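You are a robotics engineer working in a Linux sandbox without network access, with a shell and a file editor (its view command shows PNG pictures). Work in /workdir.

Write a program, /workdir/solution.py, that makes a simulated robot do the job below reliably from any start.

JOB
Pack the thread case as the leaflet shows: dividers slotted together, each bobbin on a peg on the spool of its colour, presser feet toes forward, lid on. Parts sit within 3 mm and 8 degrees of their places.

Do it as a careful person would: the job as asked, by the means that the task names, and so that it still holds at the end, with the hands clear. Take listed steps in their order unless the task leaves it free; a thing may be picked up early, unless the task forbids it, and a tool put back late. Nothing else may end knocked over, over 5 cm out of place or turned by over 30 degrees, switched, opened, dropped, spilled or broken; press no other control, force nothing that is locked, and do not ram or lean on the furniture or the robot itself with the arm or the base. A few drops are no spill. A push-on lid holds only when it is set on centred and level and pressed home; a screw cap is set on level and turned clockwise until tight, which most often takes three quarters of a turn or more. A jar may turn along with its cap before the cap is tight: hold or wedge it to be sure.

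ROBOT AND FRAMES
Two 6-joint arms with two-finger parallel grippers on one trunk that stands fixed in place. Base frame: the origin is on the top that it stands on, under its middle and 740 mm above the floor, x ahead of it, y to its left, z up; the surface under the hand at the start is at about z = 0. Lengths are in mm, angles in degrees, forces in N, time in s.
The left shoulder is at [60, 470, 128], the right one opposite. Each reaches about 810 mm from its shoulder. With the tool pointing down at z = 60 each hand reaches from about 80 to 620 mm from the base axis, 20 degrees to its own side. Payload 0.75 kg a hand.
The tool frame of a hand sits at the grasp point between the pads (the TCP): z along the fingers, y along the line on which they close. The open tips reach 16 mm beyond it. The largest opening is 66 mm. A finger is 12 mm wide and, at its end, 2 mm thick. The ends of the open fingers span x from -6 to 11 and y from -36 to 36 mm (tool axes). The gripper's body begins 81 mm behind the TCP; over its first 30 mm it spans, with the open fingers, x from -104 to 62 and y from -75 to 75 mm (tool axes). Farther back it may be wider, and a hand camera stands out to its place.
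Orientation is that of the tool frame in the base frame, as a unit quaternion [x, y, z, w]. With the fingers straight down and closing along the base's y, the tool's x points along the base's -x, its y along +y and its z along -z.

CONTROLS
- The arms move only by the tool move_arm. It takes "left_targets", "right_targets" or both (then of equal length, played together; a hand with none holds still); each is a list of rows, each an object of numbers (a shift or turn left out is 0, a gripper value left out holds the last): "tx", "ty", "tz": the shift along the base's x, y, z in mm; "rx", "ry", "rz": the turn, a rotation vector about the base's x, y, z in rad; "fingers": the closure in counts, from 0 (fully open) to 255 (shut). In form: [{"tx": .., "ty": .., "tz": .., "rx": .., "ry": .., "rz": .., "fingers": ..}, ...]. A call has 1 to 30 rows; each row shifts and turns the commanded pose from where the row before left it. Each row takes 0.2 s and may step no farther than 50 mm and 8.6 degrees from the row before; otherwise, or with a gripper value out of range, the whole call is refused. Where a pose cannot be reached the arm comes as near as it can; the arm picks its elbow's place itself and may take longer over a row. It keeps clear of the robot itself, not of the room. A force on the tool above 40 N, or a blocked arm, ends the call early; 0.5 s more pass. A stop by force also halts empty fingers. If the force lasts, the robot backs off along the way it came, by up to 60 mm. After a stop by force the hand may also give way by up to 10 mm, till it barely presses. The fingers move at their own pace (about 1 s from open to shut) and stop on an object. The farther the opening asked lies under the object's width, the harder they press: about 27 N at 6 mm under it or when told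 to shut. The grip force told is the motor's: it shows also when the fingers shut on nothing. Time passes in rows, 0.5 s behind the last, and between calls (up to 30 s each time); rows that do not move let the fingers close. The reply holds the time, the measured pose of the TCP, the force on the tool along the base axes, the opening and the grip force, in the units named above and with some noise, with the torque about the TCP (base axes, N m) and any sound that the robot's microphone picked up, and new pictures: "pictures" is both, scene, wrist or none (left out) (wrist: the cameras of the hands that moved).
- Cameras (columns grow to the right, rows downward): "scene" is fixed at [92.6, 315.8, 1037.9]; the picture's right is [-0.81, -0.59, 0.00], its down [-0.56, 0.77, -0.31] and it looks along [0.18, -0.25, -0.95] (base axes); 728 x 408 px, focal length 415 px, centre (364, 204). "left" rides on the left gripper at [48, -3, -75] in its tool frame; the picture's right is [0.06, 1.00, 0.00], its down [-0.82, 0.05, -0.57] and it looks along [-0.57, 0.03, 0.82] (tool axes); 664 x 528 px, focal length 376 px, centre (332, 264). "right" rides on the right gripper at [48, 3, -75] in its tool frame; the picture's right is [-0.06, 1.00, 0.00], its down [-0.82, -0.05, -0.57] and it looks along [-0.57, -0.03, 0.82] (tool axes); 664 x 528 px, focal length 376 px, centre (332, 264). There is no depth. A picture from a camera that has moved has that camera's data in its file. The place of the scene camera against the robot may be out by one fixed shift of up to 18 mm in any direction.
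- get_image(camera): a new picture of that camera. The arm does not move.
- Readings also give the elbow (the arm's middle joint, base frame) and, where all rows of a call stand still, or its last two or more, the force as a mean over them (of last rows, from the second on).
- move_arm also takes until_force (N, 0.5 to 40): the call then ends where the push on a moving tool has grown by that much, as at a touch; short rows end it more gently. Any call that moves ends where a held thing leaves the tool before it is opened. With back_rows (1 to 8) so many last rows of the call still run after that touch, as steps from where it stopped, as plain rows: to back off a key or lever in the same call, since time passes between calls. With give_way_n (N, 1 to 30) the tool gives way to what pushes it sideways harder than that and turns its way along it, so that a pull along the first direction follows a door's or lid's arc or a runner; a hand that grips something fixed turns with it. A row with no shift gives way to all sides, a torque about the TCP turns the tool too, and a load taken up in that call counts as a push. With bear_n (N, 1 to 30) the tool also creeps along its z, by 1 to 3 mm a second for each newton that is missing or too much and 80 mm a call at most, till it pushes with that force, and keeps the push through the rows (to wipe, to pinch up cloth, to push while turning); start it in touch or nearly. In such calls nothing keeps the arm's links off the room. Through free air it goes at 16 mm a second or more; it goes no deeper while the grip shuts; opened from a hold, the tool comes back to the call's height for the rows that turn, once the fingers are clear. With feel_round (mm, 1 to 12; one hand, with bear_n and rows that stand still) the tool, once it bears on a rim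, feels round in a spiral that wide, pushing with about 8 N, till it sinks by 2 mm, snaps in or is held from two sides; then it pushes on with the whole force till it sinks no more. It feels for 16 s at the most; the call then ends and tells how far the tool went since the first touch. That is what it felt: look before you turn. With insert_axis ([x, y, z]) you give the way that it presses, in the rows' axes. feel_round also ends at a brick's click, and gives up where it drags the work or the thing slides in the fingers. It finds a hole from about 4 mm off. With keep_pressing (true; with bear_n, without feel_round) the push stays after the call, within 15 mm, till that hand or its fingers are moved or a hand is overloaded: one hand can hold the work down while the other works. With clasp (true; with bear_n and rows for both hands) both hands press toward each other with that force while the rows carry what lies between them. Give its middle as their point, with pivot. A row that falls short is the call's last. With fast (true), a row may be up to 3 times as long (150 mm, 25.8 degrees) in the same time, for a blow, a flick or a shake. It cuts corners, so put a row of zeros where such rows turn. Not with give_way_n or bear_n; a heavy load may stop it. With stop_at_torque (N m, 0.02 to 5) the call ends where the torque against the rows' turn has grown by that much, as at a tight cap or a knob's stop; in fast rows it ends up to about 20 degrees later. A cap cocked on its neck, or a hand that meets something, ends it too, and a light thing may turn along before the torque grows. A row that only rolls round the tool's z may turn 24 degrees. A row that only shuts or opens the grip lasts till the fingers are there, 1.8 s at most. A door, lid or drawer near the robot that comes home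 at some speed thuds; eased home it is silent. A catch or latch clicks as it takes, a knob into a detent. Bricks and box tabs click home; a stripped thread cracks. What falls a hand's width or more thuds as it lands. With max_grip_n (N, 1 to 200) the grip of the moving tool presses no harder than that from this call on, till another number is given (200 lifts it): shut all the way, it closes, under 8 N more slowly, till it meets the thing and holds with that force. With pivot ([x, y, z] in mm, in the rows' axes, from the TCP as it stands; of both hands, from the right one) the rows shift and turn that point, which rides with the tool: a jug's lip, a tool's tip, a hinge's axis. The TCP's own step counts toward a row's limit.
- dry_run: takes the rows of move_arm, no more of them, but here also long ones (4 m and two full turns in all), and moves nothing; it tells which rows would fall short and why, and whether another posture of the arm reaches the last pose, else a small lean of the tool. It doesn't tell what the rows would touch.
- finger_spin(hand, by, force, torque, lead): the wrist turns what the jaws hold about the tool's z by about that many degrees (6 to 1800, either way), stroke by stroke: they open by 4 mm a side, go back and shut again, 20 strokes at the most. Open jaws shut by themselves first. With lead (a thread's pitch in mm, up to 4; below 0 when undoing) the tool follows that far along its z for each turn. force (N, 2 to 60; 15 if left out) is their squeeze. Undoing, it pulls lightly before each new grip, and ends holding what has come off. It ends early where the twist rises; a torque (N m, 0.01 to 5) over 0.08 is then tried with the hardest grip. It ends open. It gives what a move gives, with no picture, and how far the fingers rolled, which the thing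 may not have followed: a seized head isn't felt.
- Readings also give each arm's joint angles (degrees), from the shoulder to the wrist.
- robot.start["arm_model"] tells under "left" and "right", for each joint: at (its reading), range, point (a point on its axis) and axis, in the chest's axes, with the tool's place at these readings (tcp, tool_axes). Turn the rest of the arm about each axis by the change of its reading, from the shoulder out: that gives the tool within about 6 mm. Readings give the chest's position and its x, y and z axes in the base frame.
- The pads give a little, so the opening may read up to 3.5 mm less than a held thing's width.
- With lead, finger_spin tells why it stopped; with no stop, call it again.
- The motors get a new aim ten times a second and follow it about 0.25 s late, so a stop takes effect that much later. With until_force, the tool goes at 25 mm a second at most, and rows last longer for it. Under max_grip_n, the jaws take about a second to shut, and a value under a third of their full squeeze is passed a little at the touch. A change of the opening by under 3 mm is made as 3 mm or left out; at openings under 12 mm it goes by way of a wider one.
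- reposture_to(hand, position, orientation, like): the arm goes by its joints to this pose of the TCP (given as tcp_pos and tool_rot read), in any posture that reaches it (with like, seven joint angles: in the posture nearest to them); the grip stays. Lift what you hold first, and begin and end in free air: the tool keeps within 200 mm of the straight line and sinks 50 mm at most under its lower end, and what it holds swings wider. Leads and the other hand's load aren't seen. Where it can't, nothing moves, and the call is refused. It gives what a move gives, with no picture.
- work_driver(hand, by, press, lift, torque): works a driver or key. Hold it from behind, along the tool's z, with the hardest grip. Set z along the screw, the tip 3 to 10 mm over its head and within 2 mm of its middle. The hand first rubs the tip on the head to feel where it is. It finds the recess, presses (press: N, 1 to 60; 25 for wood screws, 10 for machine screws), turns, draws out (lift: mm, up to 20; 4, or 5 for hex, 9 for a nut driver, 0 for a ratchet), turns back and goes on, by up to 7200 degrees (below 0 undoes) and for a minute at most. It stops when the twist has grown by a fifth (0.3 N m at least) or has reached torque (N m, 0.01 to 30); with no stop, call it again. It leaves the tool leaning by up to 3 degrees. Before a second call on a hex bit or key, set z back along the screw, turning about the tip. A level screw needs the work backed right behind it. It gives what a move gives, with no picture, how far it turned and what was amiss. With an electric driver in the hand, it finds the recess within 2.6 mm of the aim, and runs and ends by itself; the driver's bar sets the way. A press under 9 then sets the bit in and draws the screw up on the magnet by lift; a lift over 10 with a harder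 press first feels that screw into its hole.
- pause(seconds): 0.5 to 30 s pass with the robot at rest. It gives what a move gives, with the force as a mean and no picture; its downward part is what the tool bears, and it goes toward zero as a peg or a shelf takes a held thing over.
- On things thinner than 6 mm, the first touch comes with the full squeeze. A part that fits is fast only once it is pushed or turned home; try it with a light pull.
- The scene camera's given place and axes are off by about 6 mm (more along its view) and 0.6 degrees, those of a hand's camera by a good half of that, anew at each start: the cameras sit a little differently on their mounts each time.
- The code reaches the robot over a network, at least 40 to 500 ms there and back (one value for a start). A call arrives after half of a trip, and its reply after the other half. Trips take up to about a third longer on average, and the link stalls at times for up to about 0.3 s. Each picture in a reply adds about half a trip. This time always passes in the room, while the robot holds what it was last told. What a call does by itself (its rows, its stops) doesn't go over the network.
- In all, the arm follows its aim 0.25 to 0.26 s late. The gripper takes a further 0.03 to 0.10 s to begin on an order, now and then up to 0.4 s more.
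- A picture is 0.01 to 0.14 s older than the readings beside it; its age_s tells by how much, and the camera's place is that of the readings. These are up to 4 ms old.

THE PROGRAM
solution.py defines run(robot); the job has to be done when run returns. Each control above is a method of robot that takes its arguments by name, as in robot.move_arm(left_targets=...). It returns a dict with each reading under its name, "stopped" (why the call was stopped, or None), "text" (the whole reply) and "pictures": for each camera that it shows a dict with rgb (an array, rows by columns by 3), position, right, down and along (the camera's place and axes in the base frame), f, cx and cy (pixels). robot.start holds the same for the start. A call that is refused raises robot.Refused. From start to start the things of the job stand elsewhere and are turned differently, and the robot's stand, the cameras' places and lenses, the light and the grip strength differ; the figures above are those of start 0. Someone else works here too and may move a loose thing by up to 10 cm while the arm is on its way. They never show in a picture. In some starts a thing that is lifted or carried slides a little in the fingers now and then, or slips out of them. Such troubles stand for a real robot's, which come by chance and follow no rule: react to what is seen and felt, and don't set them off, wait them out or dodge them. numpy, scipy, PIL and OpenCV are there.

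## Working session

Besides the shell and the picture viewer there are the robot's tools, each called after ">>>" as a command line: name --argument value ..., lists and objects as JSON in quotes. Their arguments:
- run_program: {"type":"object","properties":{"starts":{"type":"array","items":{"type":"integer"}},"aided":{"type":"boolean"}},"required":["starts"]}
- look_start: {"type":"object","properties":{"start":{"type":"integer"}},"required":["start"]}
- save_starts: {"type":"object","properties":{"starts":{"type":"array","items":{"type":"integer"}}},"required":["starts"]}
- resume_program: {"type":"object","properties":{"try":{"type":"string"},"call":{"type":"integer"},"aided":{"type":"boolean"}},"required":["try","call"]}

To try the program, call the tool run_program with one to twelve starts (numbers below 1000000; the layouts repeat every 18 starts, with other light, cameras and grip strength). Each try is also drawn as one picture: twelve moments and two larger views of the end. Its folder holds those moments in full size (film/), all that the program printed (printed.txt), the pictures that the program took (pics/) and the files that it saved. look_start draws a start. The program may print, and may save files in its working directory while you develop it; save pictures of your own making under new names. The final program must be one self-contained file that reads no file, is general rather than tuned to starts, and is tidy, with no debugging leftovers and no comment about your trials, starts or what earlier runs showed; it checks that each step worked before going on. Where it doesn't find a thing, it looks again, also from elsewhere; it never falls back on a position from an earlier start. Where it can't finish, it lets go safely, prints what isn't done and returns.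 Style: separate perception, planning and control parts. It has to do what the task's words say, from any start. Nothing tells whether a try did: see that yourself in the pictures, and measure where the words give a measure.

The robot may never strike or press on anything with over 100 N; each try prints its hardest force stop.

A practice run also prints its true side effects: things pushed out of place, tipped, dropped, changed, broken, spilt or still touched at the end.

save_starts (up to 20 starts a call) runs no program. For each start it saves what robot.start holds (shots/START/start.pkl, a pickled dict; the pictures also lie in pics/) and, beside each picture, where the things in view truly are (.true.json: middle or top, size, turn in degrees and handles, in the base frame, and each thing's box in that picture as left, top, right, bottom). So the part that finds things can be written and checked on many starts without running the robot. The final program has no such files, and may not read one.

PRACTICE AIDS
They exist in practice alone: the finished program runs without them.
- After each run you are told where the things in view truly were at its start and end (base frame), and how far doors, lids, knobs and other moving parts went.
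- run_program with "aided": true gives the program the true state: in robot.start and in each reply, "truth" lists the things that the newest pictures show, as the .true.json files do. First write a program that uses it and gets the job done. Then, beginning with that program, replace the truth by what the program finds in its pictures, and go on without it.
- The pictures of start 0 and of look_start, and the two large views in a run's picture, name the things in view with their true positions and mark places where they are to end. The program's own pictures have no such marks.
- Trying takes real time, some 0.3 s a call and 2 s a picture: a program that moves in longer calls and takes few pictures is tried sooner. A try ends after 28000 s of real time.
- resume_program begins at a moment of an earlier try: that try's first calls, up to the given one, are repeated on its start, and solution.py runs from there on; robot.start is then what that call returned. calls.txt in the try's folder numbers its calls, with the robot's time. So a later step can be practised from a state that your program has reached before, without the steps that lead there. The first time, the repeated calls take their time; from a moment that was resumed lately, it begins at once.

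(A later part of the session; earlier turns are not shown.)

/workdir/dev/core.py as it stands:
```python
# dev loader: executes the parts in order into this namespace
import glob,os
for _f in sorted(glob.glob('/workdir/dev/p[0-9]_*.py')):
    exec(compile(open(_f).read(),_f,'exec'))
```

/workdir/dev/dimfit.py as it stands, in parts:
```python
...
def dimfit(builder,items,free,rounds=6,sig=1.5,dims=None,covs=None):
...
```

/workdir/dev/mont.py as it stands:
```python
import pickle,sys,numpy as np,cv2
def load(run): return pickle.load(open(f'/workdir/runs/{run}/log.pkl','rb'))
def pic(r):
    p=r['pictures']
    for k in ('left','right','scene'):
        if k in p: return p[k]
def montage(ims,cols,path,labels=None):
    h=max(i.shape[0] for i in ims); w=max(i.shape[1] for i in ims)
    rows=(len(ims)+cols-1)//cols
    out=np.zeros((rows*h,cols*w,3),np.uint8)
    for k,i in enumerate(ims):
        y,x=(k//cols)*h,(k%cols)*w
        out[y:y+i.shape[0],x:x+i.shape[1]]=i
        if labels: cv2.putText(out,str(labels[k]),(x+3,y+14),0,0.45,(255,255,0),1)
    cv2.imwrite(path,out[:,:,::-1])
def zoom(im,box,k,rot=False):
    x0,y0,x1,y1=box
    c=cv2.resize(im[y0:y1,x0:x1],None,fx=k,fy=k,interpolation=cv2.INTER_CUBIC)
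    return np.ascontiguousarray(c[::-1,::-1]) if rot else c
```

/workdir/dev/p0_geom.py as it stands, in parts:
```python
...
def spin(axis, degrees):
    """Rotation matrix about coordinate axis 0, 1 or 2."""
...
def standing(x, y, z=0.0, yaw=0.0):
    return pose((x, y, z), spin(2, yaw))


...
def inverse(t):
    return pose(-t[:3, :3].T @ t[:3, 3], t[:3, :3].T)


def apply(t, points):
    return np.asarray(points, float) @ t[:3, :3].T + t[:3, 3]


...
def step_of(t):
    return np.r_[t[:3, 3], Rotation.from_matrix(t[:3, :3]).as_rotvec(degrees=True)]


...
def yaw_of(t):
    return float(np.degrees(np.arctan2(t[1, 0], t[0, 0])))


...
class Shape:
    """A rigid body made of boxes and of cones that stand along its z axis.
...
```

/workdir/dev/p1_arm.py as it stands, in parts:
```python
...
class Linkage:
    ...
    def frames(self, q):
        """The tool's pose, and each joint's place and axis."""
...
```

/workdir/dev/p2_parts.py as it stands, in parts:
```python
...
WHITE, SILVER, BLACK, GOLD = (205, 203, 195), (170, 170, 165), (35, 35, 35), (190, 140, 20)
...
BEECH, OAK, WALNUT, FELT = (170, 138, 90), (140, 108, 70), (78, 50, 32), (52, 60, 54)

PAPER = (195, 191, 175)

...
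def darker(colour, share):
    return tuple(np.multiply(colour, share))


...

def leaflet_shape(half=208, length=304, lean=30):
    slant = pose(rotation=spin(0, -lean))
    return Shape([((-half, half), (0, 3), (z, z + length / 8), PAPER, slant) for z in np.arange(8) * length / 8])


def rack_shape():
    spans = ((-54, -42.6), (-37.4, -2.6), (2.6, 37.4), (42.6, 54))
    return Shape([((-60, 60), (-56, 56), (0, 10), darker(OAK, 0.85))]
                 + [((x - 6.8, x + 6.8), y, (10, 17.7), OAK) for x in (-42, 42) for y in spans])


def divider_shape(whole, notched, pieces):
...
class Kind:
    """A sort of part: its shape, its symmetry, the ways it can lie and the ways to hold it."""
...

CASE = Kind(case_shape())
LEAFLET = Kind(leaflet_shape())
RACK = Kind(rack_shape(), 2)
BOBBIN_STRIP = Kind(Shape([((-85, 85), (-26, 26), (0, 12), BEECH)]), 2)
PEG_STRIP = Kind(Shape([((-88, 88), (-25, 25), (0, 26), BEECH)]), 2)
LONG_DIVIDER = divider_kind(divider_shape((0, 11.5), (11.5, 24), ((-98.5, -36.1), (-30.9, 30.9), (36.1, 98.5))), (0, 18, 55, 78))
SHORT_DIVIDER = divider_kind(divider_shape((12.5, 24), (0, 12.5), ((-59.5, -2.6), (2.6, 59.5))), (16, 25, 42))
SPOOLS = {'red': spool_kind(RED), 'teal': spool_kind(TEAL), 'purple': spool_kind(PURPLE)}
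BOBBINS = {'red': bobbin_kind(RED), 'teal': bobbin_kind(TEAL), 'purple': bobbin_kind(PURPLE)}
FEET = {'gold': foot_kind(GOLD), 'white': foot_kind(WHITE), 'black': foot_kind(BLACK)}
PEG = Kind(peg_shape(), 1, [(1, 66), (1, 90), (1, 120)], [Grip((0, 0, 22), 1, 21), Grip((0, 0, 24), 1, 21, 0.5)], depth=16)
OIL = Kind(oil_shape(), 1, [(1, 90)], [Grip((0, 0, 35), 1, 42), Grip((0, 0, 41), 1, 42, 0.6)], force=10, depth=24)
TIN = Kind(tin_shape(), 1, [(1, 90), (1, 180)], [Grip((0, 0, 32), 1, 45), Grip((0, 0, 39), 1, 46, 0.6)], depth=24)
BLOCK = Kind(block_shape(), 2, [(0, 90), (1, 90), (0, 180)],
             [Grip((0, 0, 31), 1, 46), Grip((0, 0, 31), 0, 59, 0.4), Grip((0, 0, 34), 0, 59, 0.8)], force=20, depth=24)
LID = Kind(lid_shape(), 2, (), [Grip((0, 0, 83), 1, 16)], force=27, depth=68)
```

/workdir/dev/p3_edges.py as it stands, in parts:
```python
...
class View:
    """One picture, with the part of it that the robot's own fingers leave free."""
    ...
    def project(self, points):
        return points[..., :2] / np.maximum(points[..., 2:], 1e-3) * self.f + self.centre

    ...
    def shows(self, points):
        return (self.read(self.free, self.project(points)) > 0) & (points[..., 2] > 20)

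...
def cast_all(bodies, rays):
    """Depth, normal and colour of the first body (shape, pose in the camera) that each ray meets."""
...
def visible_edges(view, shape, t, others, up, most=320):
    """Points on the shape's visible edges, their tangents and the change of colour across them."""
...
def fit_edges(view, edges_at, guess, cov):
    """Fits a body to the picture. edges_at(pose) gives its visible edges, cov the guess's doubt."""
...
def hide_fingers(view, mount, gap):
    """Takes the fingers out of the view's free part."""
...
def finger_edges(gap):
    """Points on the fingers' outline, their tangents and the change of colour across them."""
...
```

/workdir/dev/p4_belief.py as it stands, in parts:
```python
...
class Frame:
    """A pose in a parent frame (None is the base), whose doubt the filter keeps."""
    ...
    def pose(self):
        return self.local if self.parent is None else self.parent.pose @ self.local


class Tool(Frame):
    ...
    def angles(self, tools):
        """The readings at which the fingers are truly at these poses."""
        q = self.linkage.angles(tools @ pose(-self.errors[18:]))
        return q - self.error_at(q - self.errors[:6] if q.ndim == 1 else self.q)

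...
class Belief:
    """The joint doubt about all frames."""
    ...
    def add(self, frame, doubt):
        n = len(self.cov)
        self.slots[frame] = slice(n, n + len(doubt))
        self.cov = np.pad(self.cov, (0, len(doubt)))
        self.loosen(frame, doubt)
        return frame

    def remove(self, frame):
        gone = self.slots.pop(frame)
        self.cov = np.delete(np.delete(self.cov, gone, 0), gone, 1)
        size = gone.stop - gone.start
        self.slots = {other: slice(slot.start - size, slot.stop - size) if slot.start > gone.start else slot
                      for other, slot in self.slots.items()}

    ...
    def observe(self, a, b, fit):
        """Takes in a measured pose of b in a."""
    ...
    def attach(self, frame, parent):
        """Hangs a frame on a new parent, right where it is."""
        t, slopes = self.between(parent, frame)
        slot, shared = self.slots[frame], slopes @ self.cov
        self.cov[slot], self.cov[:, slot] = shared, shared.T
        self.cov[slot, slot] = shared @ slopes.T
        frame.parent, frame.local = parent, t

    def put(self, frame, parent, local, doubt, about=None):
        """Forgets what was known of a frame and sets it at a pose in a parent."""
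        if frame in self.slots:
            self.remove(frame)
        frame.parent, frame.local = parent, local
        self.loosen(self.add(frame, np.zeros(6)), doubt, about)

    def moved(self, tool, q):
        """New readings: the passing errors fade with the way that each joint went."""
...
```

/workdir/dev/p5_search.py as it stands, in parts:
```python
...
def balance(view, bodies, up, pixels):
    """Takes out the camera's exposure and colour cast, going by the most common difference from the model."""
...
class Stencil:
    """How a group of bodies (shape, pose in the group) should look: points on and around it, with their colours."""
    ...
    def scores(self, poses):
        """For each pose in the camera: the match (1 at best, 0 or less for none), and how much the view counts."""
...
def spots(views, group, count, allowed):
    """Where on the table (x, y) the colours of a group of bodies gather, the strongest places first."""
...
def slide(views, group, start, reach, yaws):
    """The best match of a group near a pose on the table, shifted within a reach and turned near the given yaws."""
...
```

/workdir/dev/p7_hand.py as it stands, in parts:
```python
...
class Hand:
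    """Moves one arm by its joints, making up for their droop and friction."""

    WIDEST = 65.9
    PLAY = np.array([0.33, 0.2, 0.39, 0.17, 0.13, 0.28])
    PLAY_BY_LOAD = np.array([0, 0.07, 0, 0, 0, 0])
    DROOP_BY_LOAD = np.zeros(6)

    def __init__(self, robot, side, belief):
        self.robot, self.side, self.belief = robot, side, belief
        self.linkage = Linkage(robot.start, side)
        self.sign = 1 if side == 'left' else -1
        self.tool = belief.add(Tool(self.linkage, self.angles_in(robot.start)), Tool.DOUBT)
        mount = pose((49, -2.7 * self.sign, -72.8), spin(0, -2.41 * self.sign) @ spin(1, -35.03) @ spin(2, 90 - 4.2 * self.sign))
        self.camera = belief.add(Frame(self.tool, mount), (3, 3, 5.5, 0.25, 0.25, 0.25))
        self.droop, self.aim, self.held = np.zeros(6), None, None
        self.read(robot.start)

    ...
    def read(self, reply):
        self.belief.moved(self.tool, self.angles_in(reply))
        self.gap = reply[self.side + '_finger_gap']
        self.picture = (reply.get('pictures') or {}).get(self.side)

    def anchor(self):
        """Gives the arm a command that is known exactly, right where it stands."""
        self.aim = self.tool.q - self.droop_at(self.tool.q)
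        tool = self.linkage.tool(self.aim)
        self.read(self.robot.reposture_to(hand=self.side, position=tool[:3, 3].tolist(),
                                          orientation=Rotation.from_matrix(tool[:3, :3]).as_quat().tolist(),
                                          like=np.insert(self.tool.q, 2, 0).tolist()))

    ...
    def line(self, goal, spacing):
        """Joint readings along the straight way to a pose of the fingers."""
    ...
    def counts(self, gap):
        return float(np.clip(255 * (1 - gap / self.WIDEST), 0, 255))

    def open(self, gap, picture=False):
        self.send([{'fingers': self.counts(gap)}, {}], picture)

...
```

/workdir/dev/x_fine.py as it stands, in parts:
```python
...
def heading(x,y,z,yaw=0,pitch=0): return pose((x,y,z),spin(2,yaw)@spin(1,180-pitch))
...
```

View /workdir/v/a.png

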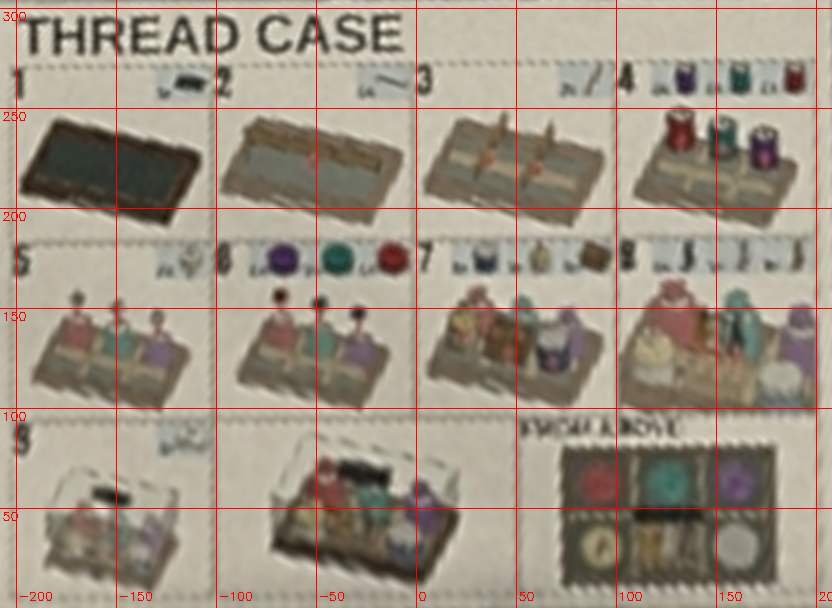

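```bash
cd /workdir/dev; python - <<'E'
s=open('p2_parts.py').read()
a=s.index('def leaflet_shape'); b=s.index('def rack_shape')
s=s[:a]+'''def leaflet_shape(half=208, length=304, lean=30):
    """The leaning board with its pictures; it faces -y."""
    slant = pose(rotation=spin(0, -lean))
    boxes = [((-half, half), (0, 3), (z, z + length / 8), PAPER, slant) for z in np.arange(8) * length / 8]
    prints = [((-188, -118), (203, 235), FELT), ((-65, 12), (25, 65), darker(INK, 0.6)), ((73, 180), (13, 81), darker(INK, 0.7))]
    prints += [((x - 34, x + 34), (203, 233), INK) for x in (-52, 48, 150)]
    prints += [((x - 33, x + 33), (110, 140), INK) for x in (-153, -52, 48, 150)]
    return Shape(boxes + [(x, (-0.1, 0), z, colour, slant) for x, z, colour in prints])


'''+s[b:]
s=s.replace("PAPER = (195, 191, 175)","PAPER, INK = (215, 210, 192), (130, 120, 105)")
s=s.replace("CASE = Kind(","""POLE = Kind(Shape(cones=[(0, 8, 52, 52, BLACK), (8, 700, 24, 24, BLACK)]))
ARM_BASE = Kind(Shape(cones=[(0, 22, 108, 108, BLACK), (22, 170, 75, 75, BLACK)]))
CASE = Kind(""")
open('p2_parts.py','w').write(s)
s=open('p7_hand.py').read()
s=s.replace('''    PLAY = np.array([0.33, 0.2, 0.39, 0.17, 0.13, 0.28])''','''    PLAY = np.array([0.3, 0.19, 0.39, 0.12, 0.1, 0.27])''')
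s=s.replace('''    DROOP_BY_LOAD = np.zeros(6)''','''    DROOP = np.array([0, 0.06, 0.19, 0, 0.09, 0])
    DROOP_BY_LOAD = np.array([0, 0.14, 0.09, 0, 0, 0])''')
s=s.replace("self.droop, self.aim, self.held = np.zeros(6), None, None","self.droop, self.aim, self.held = self.DROOP.copy(), None, None")
open('p7_hand.py','w').write(s)
E
cat > p6_world.py <<'E'


# ============================================================================
# Perception: the things on the table
# ============================================================================

class Thing(Frame):
    """A part, holder or fixture. Its parent is the table, the thing that carries it, or a tool."""

    def __init__(self, name, kind):
        self.name, self.kind, self.parent, self.local = name, kind, None, None

    def rides_on(self, other):
        return self is other or isinstance(self.parent, Thing) and self.parent.rides_on(other)

    def level(self):
        """A frame with upright axes at the thing's middle, in the thing's own frame."""
        return pose(self.kind.shape.middle, self.pose[:3, :3].T)


class World:
    """Keeps the belief about all things up to date with the pictures."""

    RESTING = (0.15, 0.3, 0.3)

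    def __init__(self, belief, hands):
        self.belief, self.hands, self.things = belief, hands, []
        self.table = belief.add(Frame(None, np.eye(4)), (0.001, 0.001, 1.5, 0.1, 0.1, 0.001))
        self.overhead, self.finger_fits = None, {hand: 0 for hand in hands}
        self.set(Thing('pole', POLE), self.table, standing(-8, 0), 0.1, 0.1)
        for hand in hands:
            self.set(Thing('arm base', ARM_BASE), self.table, standing(*hand.linkage.shoulder[:2]), 0.1, 0.1)

    def set(self, thing, parent, local, mm, degrees):
        """Takes a thing to rest at a pose, with a doubt about its place and heading."""
        thing.parent, thing.local = parent, local
        self.belief.put(thing, parent, local, (mm, mm, *self.RESTING, degrees), thing.level())
        if thing not in self.things:
            self.things.append(thing)

    def forget(self, thing):
        for lost in self.group_of(thing):
            self.things.remove(lost)
            self.belief.remove(lost)

    def group_of(self, thing):
        return [other for other in self.things if other.rides_on(thing)]

    def bodies(self, view, but=()):
        """Shape and pose in the camera of each thing; glass hides nothing."""
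        base = inverse(view.camera.pose)
        return [(thing.kind.shape, base @ thing.pose) for thing in self.things if thing not in but and thing.kind is not LID]

    def table_in(self, view):
        return inverse(view.camera.pose) @ self.table.pose

    def balanced(self, view):
        table = self.table_in(view)
        pixels = np.argwhere(view.free[::16, ::16])[:, ::-1] * 16.0
        eye, rays = inverse(table)[:3, 3], view.rays(pixels) @ table[:3, :3]
        x, y, _ = (eye + rays * eye[2] / np.maximum(-rays[:, 2:], 1e-3)).T
        pixels = pixels[(x > AREA[0][0]) & (x < AREA[0][1]) & (np.abs(y) < 560)]
        if len(pixels) > 20:
            balance(view, self.bodies(view), table[:3, 2], pixels)
        return view

    def hand_view(self, hand):
        """The hand's newest picture. The first ones also tell how the camera sits, by the fingers in them."""
        view = View(hand.picture, hand.camera)
        if self.finger_fits[hand] < 4 and hand.gap > 60:
            self.finger_fits[hand] += 1
            fit = fit_edges(view, lambda t: finger_edges(hand.gap), *self.belief.guess(hand.camera, hand.tool))
            self.belief.observe(hand.camera, hand.tool, fit)
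        hide_fingers(view, hand.camera.local, hand.gap)
        return self.balanced(view)

    def kept(self, view):
        """Gives a view a frame of its own, so that it stays true when the hand moves on."""
        view.camera = self.belief.add(Frame(view.camera, np.eye(4)), np.zeros(6))
        self.belief.attach(view.camera, None)
        return view

    def overhead_view(self, picture):
        if self.overhead is None:
            axes = Rotation.from_matrix(np.array([picture['right'], picture['down'], picture['along']]).T).as_matrix()
            self.overhead = self.belief.add(Frame(None, pose(picture['position'], axes)), (9, 9, 12, 0.5, 0.5, 0.5))
        view = View(picture, self.overhead)
        for hand in self.hands:
            tool, joints, _ = hand.linkage.frames(hand.tool.q)
            chain = apply(inverse(self.overhead.pose), [*joints[1:4], apply(tool, (-10, 0, -100)), tool[:3, 3]])
            for a, b, width in zip(chain, chain[1:], (130, 110, 130, 120)):
                ends = np.round(view.project(np.array([a, b]))).astype(int)
                cv2.line(view.free, *map(tuple, ends.tolist()), 0, int(width * view.f / a[2]))
        return self.balanced(view)

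    def match(self, view, thing, t):
        """How well the colours agree with a thing at a pose in the camera, and how much the view counts."""
        others = self.bodies(view, [thing])
        stencil = Stencil(view, [(thing.kind.shape, np.eye(4))], t, self.table_in(view)[:3, 2], others, 700)
        return stencil.scores(t[None])[:, 0]

    def fit(self, view, thing, guess, cov):
        others, up = self.bodies(view, [thing]), self.table_in(view)[:3, 2]
        return fit_edges(view, lambda t: visible_edges(view, thing.kind.shape, t, others, up), guess, cov)

    def measure(self, view, thing):
        """Refines a thing's pose with one view, if the view shows it well enough."""
        guess, cov = self.belief.guess(view.camera, thing)
        shape = thing.kind.shape
        if view.shows(apply(guess, shape.hull)).mean() < 0.15:
            return None
        fit = self.fit(view, thing, guess, 2 * cov)
        if fit is None or fit.match < 0.15:
            return None
        self.belief.observe(view.camera, thing, fit)
        return fit
E
cat > replay.py <<'E'
from core import *
import pickle,time,sys
from mont import *
np.set_printoptions(suppress=True,linewidth=200,precision=2)
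RUNS=('007_start0','008_start1','008_start3','008_start6','008_start10','008_start11','008_start13')
class Fake: pass
def setup(run):
    st,LOG,MV=load(run); r=Fake(); r.start=st; B=Belief(); H={s:Hand(r,s,B) for s in ('left','right')}; W=World(B,list(H.values()))
    for h in H.values(): B.moved(h.tool,h.tool.angles(pose((250,h.sign*560,280),spin(2,h.sign*25)@spin(1,180))))
    return W,H,LOG
def hview(W,H,e):
    h=H[e['side']]; W.belief.moved(h.tool,e['q']); h.gap=e['gap']; h.picture=e['picture']
    return W.kept(W.hand_view(h))
def overlay(W,v,things=None,k=1,box=None):
    im=(255*(np.clip(v.rgb,0,255)/255)**.8).astype(np.uint8); pts=[]
    for th in things or W.things:
        t=inverse(v.camera.pose)@th.pose
        if v.shows(apply(t,th.kind.shape.hull)).any():
            P,_,_=visible_edges(v,th.kind.shape,t,W.bodies(v,[th]),W.table_in(v)[:3,2],most=700); pts.append(v.project(apply(t,P)))
    if box=='auto':
        th=things[0]; m=apply(inverse(v.camera.pose)@th.pose,th.kind.shape.middle); c=v.project(m); h=th.kind.shape.radius/m[2]*v.f*1.2; k=k/(2*h); box=(c[0]-h,c[1]-h,c[0]+h,c[1]+h)
    if box is None: box=(0,0,im.shape[1],im.shape[0])
    M=np.array([[k,0,-box[0]*k],[0,k,-box[1]*k]],float)
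    im=cv2.warpAffine(im,M,(int(round((box[2]-box[0])*k)),int(round((box[3]-box[1])*k))),flags=cv2.INTER_CUBIC)
    for p in (np.vstack(pts+[np.zeros((0,2))])-box[:2])*k: cv2.circle(im,(int(p[0]*16),int(p[1]*16)),8,(0,255,255),-1,cv2.LINE_AA,4)
    return im if v.camera is W.overhead else np.ascontiguousarray(im[::-1,::-1])
KINDS={'thread case':CASE,'long divider':LONG_DIVIDER,'short divider':SHORT_DIVIDER,'bobbin peg':PEG,'foot block':BLOCK,'oil bottle':OIL,'pin tin':TIN,
 **{c+' spool':k for c,k in SPOOLS.items()},**{c+' bobbin':k for c,k in BOBBINS.items()},**{c+' presser foot':k for c,k in FEET.items()}}
E
cat > t7.py <<'E'
from replay import *
import collections
OUT=[]
for run in RUNS:
    W,H,LOG=setup(run); sv=W.overhead_view(LOG[0]['picture']); views=[sv]
    for t in LOG[0]['truth']:
        if t['name'] in KINDS and not t['tilt']: W.set(Thing(t['name'],KINDS[t['name']]),W.table,standing(*t['centre'][:2],t['foot_top_z'][0],t['yaw']),1,1)
    case=W.things[3]
    W.measure(sv,case)
    for th in W.things[4:]: W.measure(sv,th)
    for i in (6,5,14,13,7,8,15,16,1,2,3,4,9,10,11,12):
        v=hview(W,H,LOG[i]); views.append(v)
        for th in W.things[3:]: W.measure(v,th)
    vs=[(v,W.table_in(v)) for v in views]
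    for name,kind in (('leaflet',LEAFLET),('lid',LID),('rack',RACK),('bstrip',BOBBIN_STRIP),('pstrip',PEG_STRIP),('oil',OIL),('tin',TIN),('black',FEET['black'])):
        t0=time.time(); group=[(kind.shape,np.eye(4))]
        if kind is RACK: group+=[(SHORT_DIVIDER.shape,standing(0,0,10)),(SHORT_DIVIDER.shape,standing(0,-40,10)),(LONG_DIVIDER.shape,standing(0,40,10))]
        yaws=[0] if kind.shape.round else np.arange(0,360 if kind in (RACK,FEET['black']) else 180,20)
        xy=spots(vs,group,6,lambda g:(g[...,0]<680)&(np.hypot(g[...,0]-60,abs(g[...,1])-470)>120))
        if kind is LEAFLET: xy=[(560,50)]; yaws=[-90]
        res=[slide(vs,group,standing(*p),kind.shape.radius*.3,yaws) for p in xy]
        res.sort(key=lambda r:-r[0])
        print(run[4:],name,*[(round(float(s),2),*t[:2,3].round().astype(int).tolist(),round(yaw_of(t))) for s,t in res[:2]],round(time.time()-t0,1),flush=True)
        th=Thing(name,kind); W.set(th,W.table,res[0][1],3,3)
    OUT.append((W,views))
import dill
E
sed -i 's/^import dill/for W,_ in OUT:\n    for h in W.hands: h.robot=None\npickle.dump(OUT,open("\/tmp\/worlds.pkl","wb"))/' t7.py; time python t7.py
```

```text
start0 leaflet (0.35, 546, 55, -90) 0.1
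start0 lid (0.26, -67, 16, 145) (0.23, 469, -232, 94) 0.9
start0 rack (0.66, 408, 373, -89) (0.2, 522, 54, 82) 1.6
start0 bstrip (0.58, 507, 51, 90) (0.47, 288, 339, 102) 0.8
start0 pstrip (0.7, 497, 47, 90) (0.08, 407, 358, 134) 0.8
start0 oil (0.58, 320, -135, 0) (-0.0, 285, 274, 0) 0.8
start0 tin (0.35, 194, -28, 0) (0.13, 331, 201, 0) 0.6
start0 black (0.14, 299, -42, -176) (0.09, 257, -408, 111) 2.0
start1 leaflet (0.34, 551, -43, -90) 0.1
start1 lid (0.26, 32, 418, 167) (0.25, -64, 1, 162) 0.8
start1 rack (0.74, 477, 230, -91) (0.29, 185, 642, 177) 1.5
start1 bstrip (0.61, 505, -57, 89) (0.42, 160, 159, 80) 0.8
start1 pstrip (0.71, 494, -55, 91) (0.31, 161, 158, 80) 0.8
start1 oil (0.48, 236, -309, 0) (0.02, 481, -29, 0) 0.9
start1 tin (0.29, 319, -152, 0) (0.08, 421, 58, 0) 0.6
start1 black (0.13, 301, 17, 10) (0.11, 352, -544, 20) 1.9
start3 leaflet (0.5, 554, 50, -90) 0.1
start3 lid (0.23, -74, 7, 149) (0.21, 334, -682, 108) 1.2
start3 rack (0.7, 477, 330, -91) (0.16, 505, 76, 114) 1.8
start3 bstrip (0.43, 511, 64, 87) (0.39, 148, 244, 116) 1.1
start3 pstrip (0.51, 503, 61, 84) (0.3, 146, 243, 116) 0.9
start3 oil (0.57, 193, -40, 0) (-0.01, 487, 92, 0) 0.8
start3 tin (0.3, 196, 57, 0) (0.29, 196, 57, 0) 0.6
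start3 black (0.1, 422, -65, -57) (0.08, 466, -453, 45) 1.9
start6 leaflet (0.4, 551, -54, -90) 0.1
start6 lid (0.26, 554, -383, 177) (0.26, -63, 25, 144) 1.0
start6 rack (0.75, 446, 244, -102) (0.37, 183, 640, -17) 1.5
start6 bstrip (0.5, 504, -53, 88) (0.43, 264, 253, 101) 0.8
start6 pstrip (0.65, 497, -49, 89) (0.36, 263, 252, 101) 0.8
start6 oil (0.5, 294, -389, 0) (0.01, 147, -353, 0) 0.8
start6 tin (0.13, 44, 200, 0) (0.02, 291, 60, 0) 0.6
start6 black (0.18, 374, 88, -118) (0.13, 514, -517, 44) 1.9
start10 leaflet (0.52, 551, -49, -90) 0.1
start10 lid (0.26, -66, 16, 144) (0.25, 461, -334, 90) 1.0
start10 rack (0.72, 467, 230, -88) (0.31, 187, 635, 166) 1.6
start10 bstrip (0.54, 507, -53, 90) (0.45, 261, 203, 90) 0.8
start10 pstrip (0.66, 495, -49, 91) (0.38, 260, 200, 88) 0.9
start10 oil (0.53, 396, -174, 0) (0.03, 450, 319, 0) 0.8
start10 tin (0.32, 242, -240, 0) (0.12, 280, 384, 0) 0.6
start10 black (0.16, 322, 11, -16) (0.14, 515, -518, 36) 1.9
start11 leaflet (0.32, 483, -70, -90) 0.1
start11 lid (0.25, -36, 572, 56) (0.14, 474, -401, 0) 0.8
start11 rack (0.77, 396, 230, -96) (0.22, 467, -49, 87) 1.6
start11 bstrip (0.55, 445, -52, 90) (0.43, 186, 198, 107) 0.9
start11 pstrip (0.71, 444, -53, 89) (0.31, 187, 197, 107) 0.8
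start11 oil (0.49, 297, -284, 0) (-0.0, 11, -299, 0) 0.8
start11 tin (0.27, 16, -291, 0) (0.1, 212, 13, 0) 0.6
start11 black (0.09, 419, -542, -63) (0.08, 236, -523, 151) 1.8
start13 leaflet (0.25, 547, 61, -90) 0.1
start13 lid (0.2, -58, 32, 126) (0.16, 525, -281, 20) 0.9
start13 rack (0.4, 413, 351, 60) (0.22, 521, 52, 92) 1.7
start13 bstrip (0.51, 505, 54, 91) (0.19, 279, 280, 91) 0.9
start13 pstrip (0.69, 496, 47, 89) (0.15, 279, 278, 93) 0.9
start13 oil (0.1, 112, -202, 0) (0.03, 484, -5, 0) 0.9
start13 tin (0.26, 348, -308, 0) (0.05, 582, 359, 0) 0.6
start13 black (0.13, 465, -449, 40) (0.07, 258, -405, 113) 1.9
real	1m11.228s
user	1m12.291s
sys	0m2.079s
```

```bash
cd /workdir/dev; cat > t8.py <<'E'
from replay import *
import collections
OUT=pickle.load(open('/tmp/worlds.pkl','rb'))
lids={0:(469,-232,94),3:(554,-383,177),4:(461,-334,90),6:(525,-281,20)}
stats=collections.defaultdict(list); ims=[]
for n,(W,views) in enumerate(OUT):
    T={t.name:t for t in W.things}
    for t in W.things:
        if t.name=='lid': t.kind=LID
    if n in lids: W.set(T['lid'],W.table,standing(*lids[n][:2],0,lids[n][2]),6,4)
    else: W.forget(T['lid'])
    W.forget(T['black'])
    a,b=sorted([T[c+' bobbin'].pose[:2,3] for c in BOBBINS],key=lambda p:p[1])[::2]
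    W.set(T['bstrip'],W.table,standing(*(a+b)/2,0,np.degrees(np.arctan2(*(b-a)[::-1]))),1,1)
    if n==6: W.forget(T['rack'])
    for th in W.things[3:]:
        for v in views:
            if th.name in ('lid','oil','tin','bstrip','pstrip','leaflet','rack'): W.measure(v,th)
    for th in W.things[3:]:
        best=None
        for v in views:
            t=inverse(v.camera.pose)@th.pose; sh=th.kind.shape
            if v.shows(apply(t,sh.hull)).mean()<.6: continue
            px=v.project(apply(t,sh.hull)); g=np.stack(np.meshgrid(*[np.linspace(a,b,30) for a,b in zip(px.min(0),px.max(0))]),-1).reshape(-1,2)
            rays=v.rays(g); d,nn,c=cast_all([(sh,t)],rays); d2=cast_all(W.bodies(v,[th]),rays)[0]
            ok=np.isfinite(d)&(d<d2)&(v.read(v.free,g)>0)
            for dx in ((1.5,0),(-1.5,0),(0,1.5),(0,-1.5)): ok&=(cast_all([(sh,t)],v.rays(g+dx))[2]==c).all(1)
            up=nn@W.table_in(v)[:3,2]; o=v.read(v.rgb,g)
            for col in np.unique(c[ok],axis=0):
                for f,m in (('top',up>.6),('side',up<=.6)):
                    m=m&ok&(c==col).all(1)
                    if m.sum()>6: stats[(th.name,tuple(col.astype(int).tolist()),f)].append(np.median(o[m],0))
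            dist=np.linalg.norm(apply(t,sh.middle))
            if best is None or dist<best[0]: best=(dist,v)
        if best and th.name in ('lid','oil','tin','bstrip','pstrip','leaflet') and n in (0,3,4,5): ims.append((th.name,overlay(W,best[1],[th],240,'auto')))
for k in sorted(stats):
    a=np.log(np.array(stats[k])+8); l=a.mean(1); h=a-l[:,None]
    if len(a)>5: print(*k,(np.exp(np.median(a,0))-8).round().astype(int),'L%.2f H%.2f'%(l.std(),np.sqrt(h.var(0).sum())))
ims.sort(key=lambda x:x[0]); montage([i[1] for i in ims],6,'/workdir/v/a.png')
pickle.dump(OUT,open('/tmp/worlds2.pkl','wb'))
E
time python t8.py
```

```text
bobbin peg (205, 203, 195) side [143 137 122] L0.17 H0.04
bobbin peg (205, 203, 195) top [195 191 178] L0.12 H0.02
bstrip (170, 138, 90) side [78 65 42] L0.25 H0.04
bstrip (170, 138, 90) top [133 109  82] L0.08 H0.03
foot block (77, 59, 38) top [95 79 61] L0.10 H0.05
foot block (140, 108, 70) side [92 73 49] L0.18 H0.07
foot block (140, 108, 70) top [149 121  88] L0.13 H0.04
gold presser foot (190, 140, 20) side [125  89  28] L0.27 H0.37
gold presser foot (190, 140, 20) top [135 102  50] L0.34 H0.36
leaflet (78, 72, 63) side [90 85 75] L0.08 H0.08
leaflet (91, 84, 73) side [90 84 73] L0.06 H0.03
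leaflet (130, 120, 105) side [111 105  92] L0.02 H0.03
leaflet (215, 210, 192) side [183 177 163] L0.03 H0.01
lid (35, 35, 35) side [42 41 38] L0.17 H0.02
lid (35, 35, 35) top [50 50 49] L0.10 H0.02
lid (135, 140, 125) side [131 129 111] L0.04 H0.01
lid (135, 140, 125) top [134 134 118] L0.07 H0.01
long divider (170, 138, 90) side [96 77 51] L0.16 H0.07
long divider (170, 138, 90) top [173 148 107] L0.20 H0.04
oil (150, 30, 35) side [112  41  36] L0.25 H0.19
oil (205, 190, 120) side [145 133  88] L0.11 H0.06
oil (205, 190, 120) top [195 179 118] L0.05 H0.05
oil (205, 203, 195) side [132 125 104] L0.12 H0.05
oil (205, 203, 195) top [205 198 185] L0.08 H0.01
pstrip (170, 138, 90) side [79 63 42] L0.22 H0.06
pstrip (170, 138, 90) top [148 119  82] L0.05 H0.02
purple bobbin (23, 10, 32) top [55 44 67] L0.89 H0.24
purple bobbin (95, 40, 130) side [62 37 74] L0.21 H0.08
purple bobbin (95, 40, 130) top [122  67 140] L0.23 H0.20
purple spool (92, 91, 87) top [68 66 61] L0.34 H0.07
purple spool (95, 40, 130) side [67 43 81] L0.19 H0.10
purple spool (95, 40, 130) top [ 98  71 119] L0.13 H0.11
purple spool (205, 203, 195) top [208 204 192] L0.18 H0.08
rack (119, 91, 59) side [67 54 35] L0.22 H0.08
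rack (119, 91, 59) top [107  86  60] L0.06 H0.04
rack (140, 108, 70) top [120  95  65] L0.14 H0.05
red bobbin (37, 7, 8) top [73 22 24] L0.93 H0.45
red bobbin (150, 30, 35) side [102  27  24] L0.22 H0.16
red bobbin (150, 30, 35) top [195  42  50] L0.24 H0.27
red spool (92, 91, 87) top [52 51 46] L0.40 H0.01
red spool (150, 30, 35) side [98 31 30] L0.21 H0.15
red spool (150, 30, 35) top [134  54  54] L0.21 H0.19
red spool (205, 203, 195) top [211 205 193] L0.16 H0.03
short divider (170, 138, 90) side [92 72 43] L0.18 H0.04
short divider (170, 138, 90) top [170 143 102] L0.24 H0.03
teal bobbin (5, 28, 27) top [42 72 72] L0.70 H0.38
teal bobbin (20, 115, 110) side [28 73 63] L0.21 H0.22
teal bobbin (20, 115, 110) top [ 29 143 133] L0.24 H0.40
teal spool (20, 115, 110) side [33 81 75] L0.20 H0.15
teal spool (20, 115, 110) top [ 68 118 114] L0.17 H0.22
teal spool (92, 91, 87) top [73 72 66] L0.22 H0.02
teal spool (205, 203, 195) top [210 207 195] L0.13 H0.03
thread case (52, 60, 54) top [58 64 59] L0.08 H0.01
thread case (78, 50, 32) side [53 37 25] L0.26 H0.11
thread case (78, 50, 32) top [94 72 56] L0.18 H0.05
tin (30, 65, 125) side [48 58 75] L0.17 H0.16
tin (170, 170, 165) side [125 120 105] L0.18 H0.21
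tin (170, 170, 165) top [174 173 169] L0.33 H0.15
white presser foot (205, 203, 195) side [135 130 117] L0.12 H0.02
white presser foot (205, 203, 195) top [176 171 159] L0.07 H0.02
real	0m15.407s
user	0m19.922s
sys	0m1.493s
```

View /workdir/v/a.png

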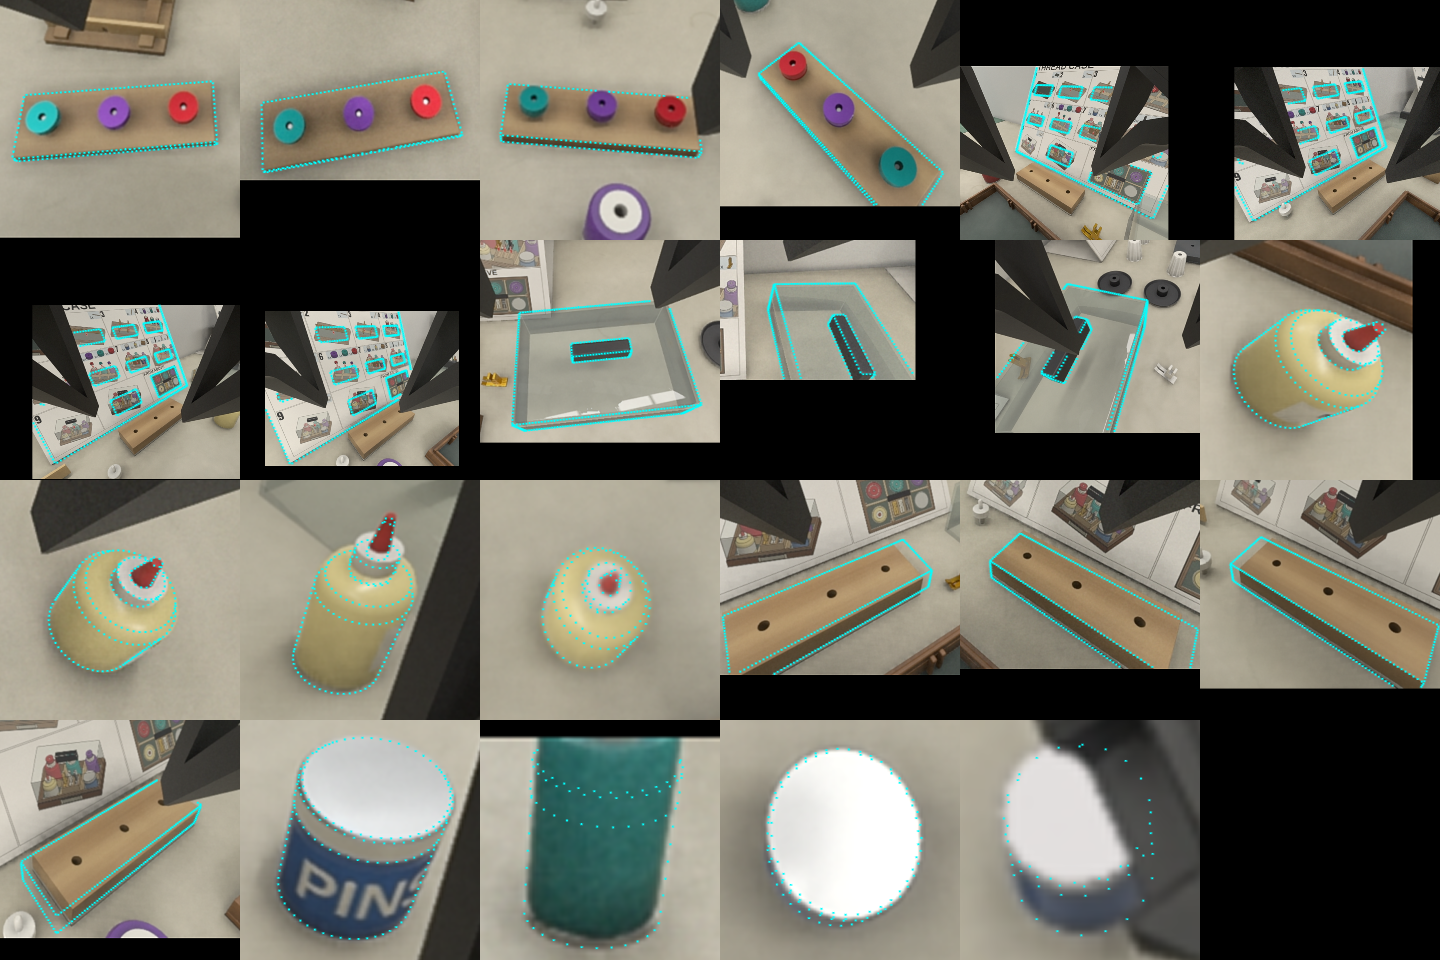

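```bash
cd /workdir/dev; cat > t9.py <<'E'
from replay import *
import dimfit as D
OUT=pickle.load(open('/tmp/worlds2.pkl','rb'))
def items(name,lim=330,skip=()):
    its=[]
    for n,(W,views) in enumerate(OUT):
        if n in skip or n==6: continue
        for th in W.things:
            if th.name==name:
                for v in views[1:]:
                    g,c=W.belief.guess(v.camera,th)
                    if v.shows(apply(g,th.kind.shape.hull)).mean()>.55 and np.linalg.norm(g[:3,3])<lim: its.append([v,g,g,c+np.diag([2,2,.3,.1,.1,1])**2])
    print(name,len(its),end=' '); return its
def box(hx=82,hy=25,top=26): return Shape([((-hx,hx),(-hy,hy),(0,top),BEECH)])
D.dimfit(box,items('pstrip',420),['hx','hy','top'],rounds=8,sig=3)
D.dimfit(box,items('bstrip',420),['hx','hy','top'],dims=dict(hx=84,hy=26,top=12),sig=3)
D.dimfit(oil_shape,items('oil'),'r z1 r2 z2 r3 z3 rc zc rn rt'.split())
D.dimfit(tin_shape,items('tin',skip=(3,5)),'r z1 rl z2 rt'.split())
D.dimfit(lid_shape,items('lid',450),'hx hy top bx by bz'.split())
D.dimfit(leaflet_shape,items('leaflet',700),'half length'.split(),sig=5)
for W,views in OUT:
    T={t.name:t for t in W.things}; print(step_of(T['leaflet'].pose)[[0,1,5]],step_of(inverse(T['leaflet'].pose)@T['pstrip'].pose)[:2],end=';')
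E
time python t9.py
```

```text
pstrip 16 match 0.354 {'hx': 82.19, 'hy': 25.43, 'top': 26.3} sd [0.08 0.04 0.08]
bstrip 7 match 0.671 {'hx': 83.08, 'hy': 25.58, 'top': 16.4} sd [0.12 0.05 0.31]
oil 3 match 0.486 {'r': 20.67, 'z1': 47.08, 'r2': 18.72, 'z2': 50.53, 'r3': 9.35, 'z3': 55.42, 'rc': 9.49, 'zc': 63.77, 'rn': 4.27, 'rt': 1.94} sd [0.06 0.23 0.08 0.22 0.18 0.39 0.07 0.21 0.1  0.12]
tin 3 match 0.438 {'r': 22.85, 'z1': 35.67, 'rl': 22.5, 'z2': 45.02, 'rt': 22.42} sd [0.07 0.19 0.06 0.17 0.11]
lid 5 match 0.537 {'hx': 108.15, 'hy': 68.62, 'top': 72.56, 'bx': 35.79, 'by': 6.88, 'bz': 97.75} sd [0.14 0.09 0.25 0.09 0.05 0.27]
leaflet 14 match 0.259 {'half': 209.93, 'length': 304.75} sd [0.08 0.2 ]
[552.48  51.6  -90.83] [  7.65 -59.53];[551.35 -49.01 -90.11] [  6.53 -61.39];[551.57  50.39 -88.79] [-12.73 -57.76];[553.33 -51.32 -90.93] [  5.95 -62.73];[553.17 -53.79 -89.8 ] [ -9.31 -62.16];[489.79 -67.75 -89.26] [-23.04 -47.65];[551.11  62.45 -89.32] [ 16.12 -60.95];
real	0m4.160s
user	0m3.359s
sys	0m0.830s
```

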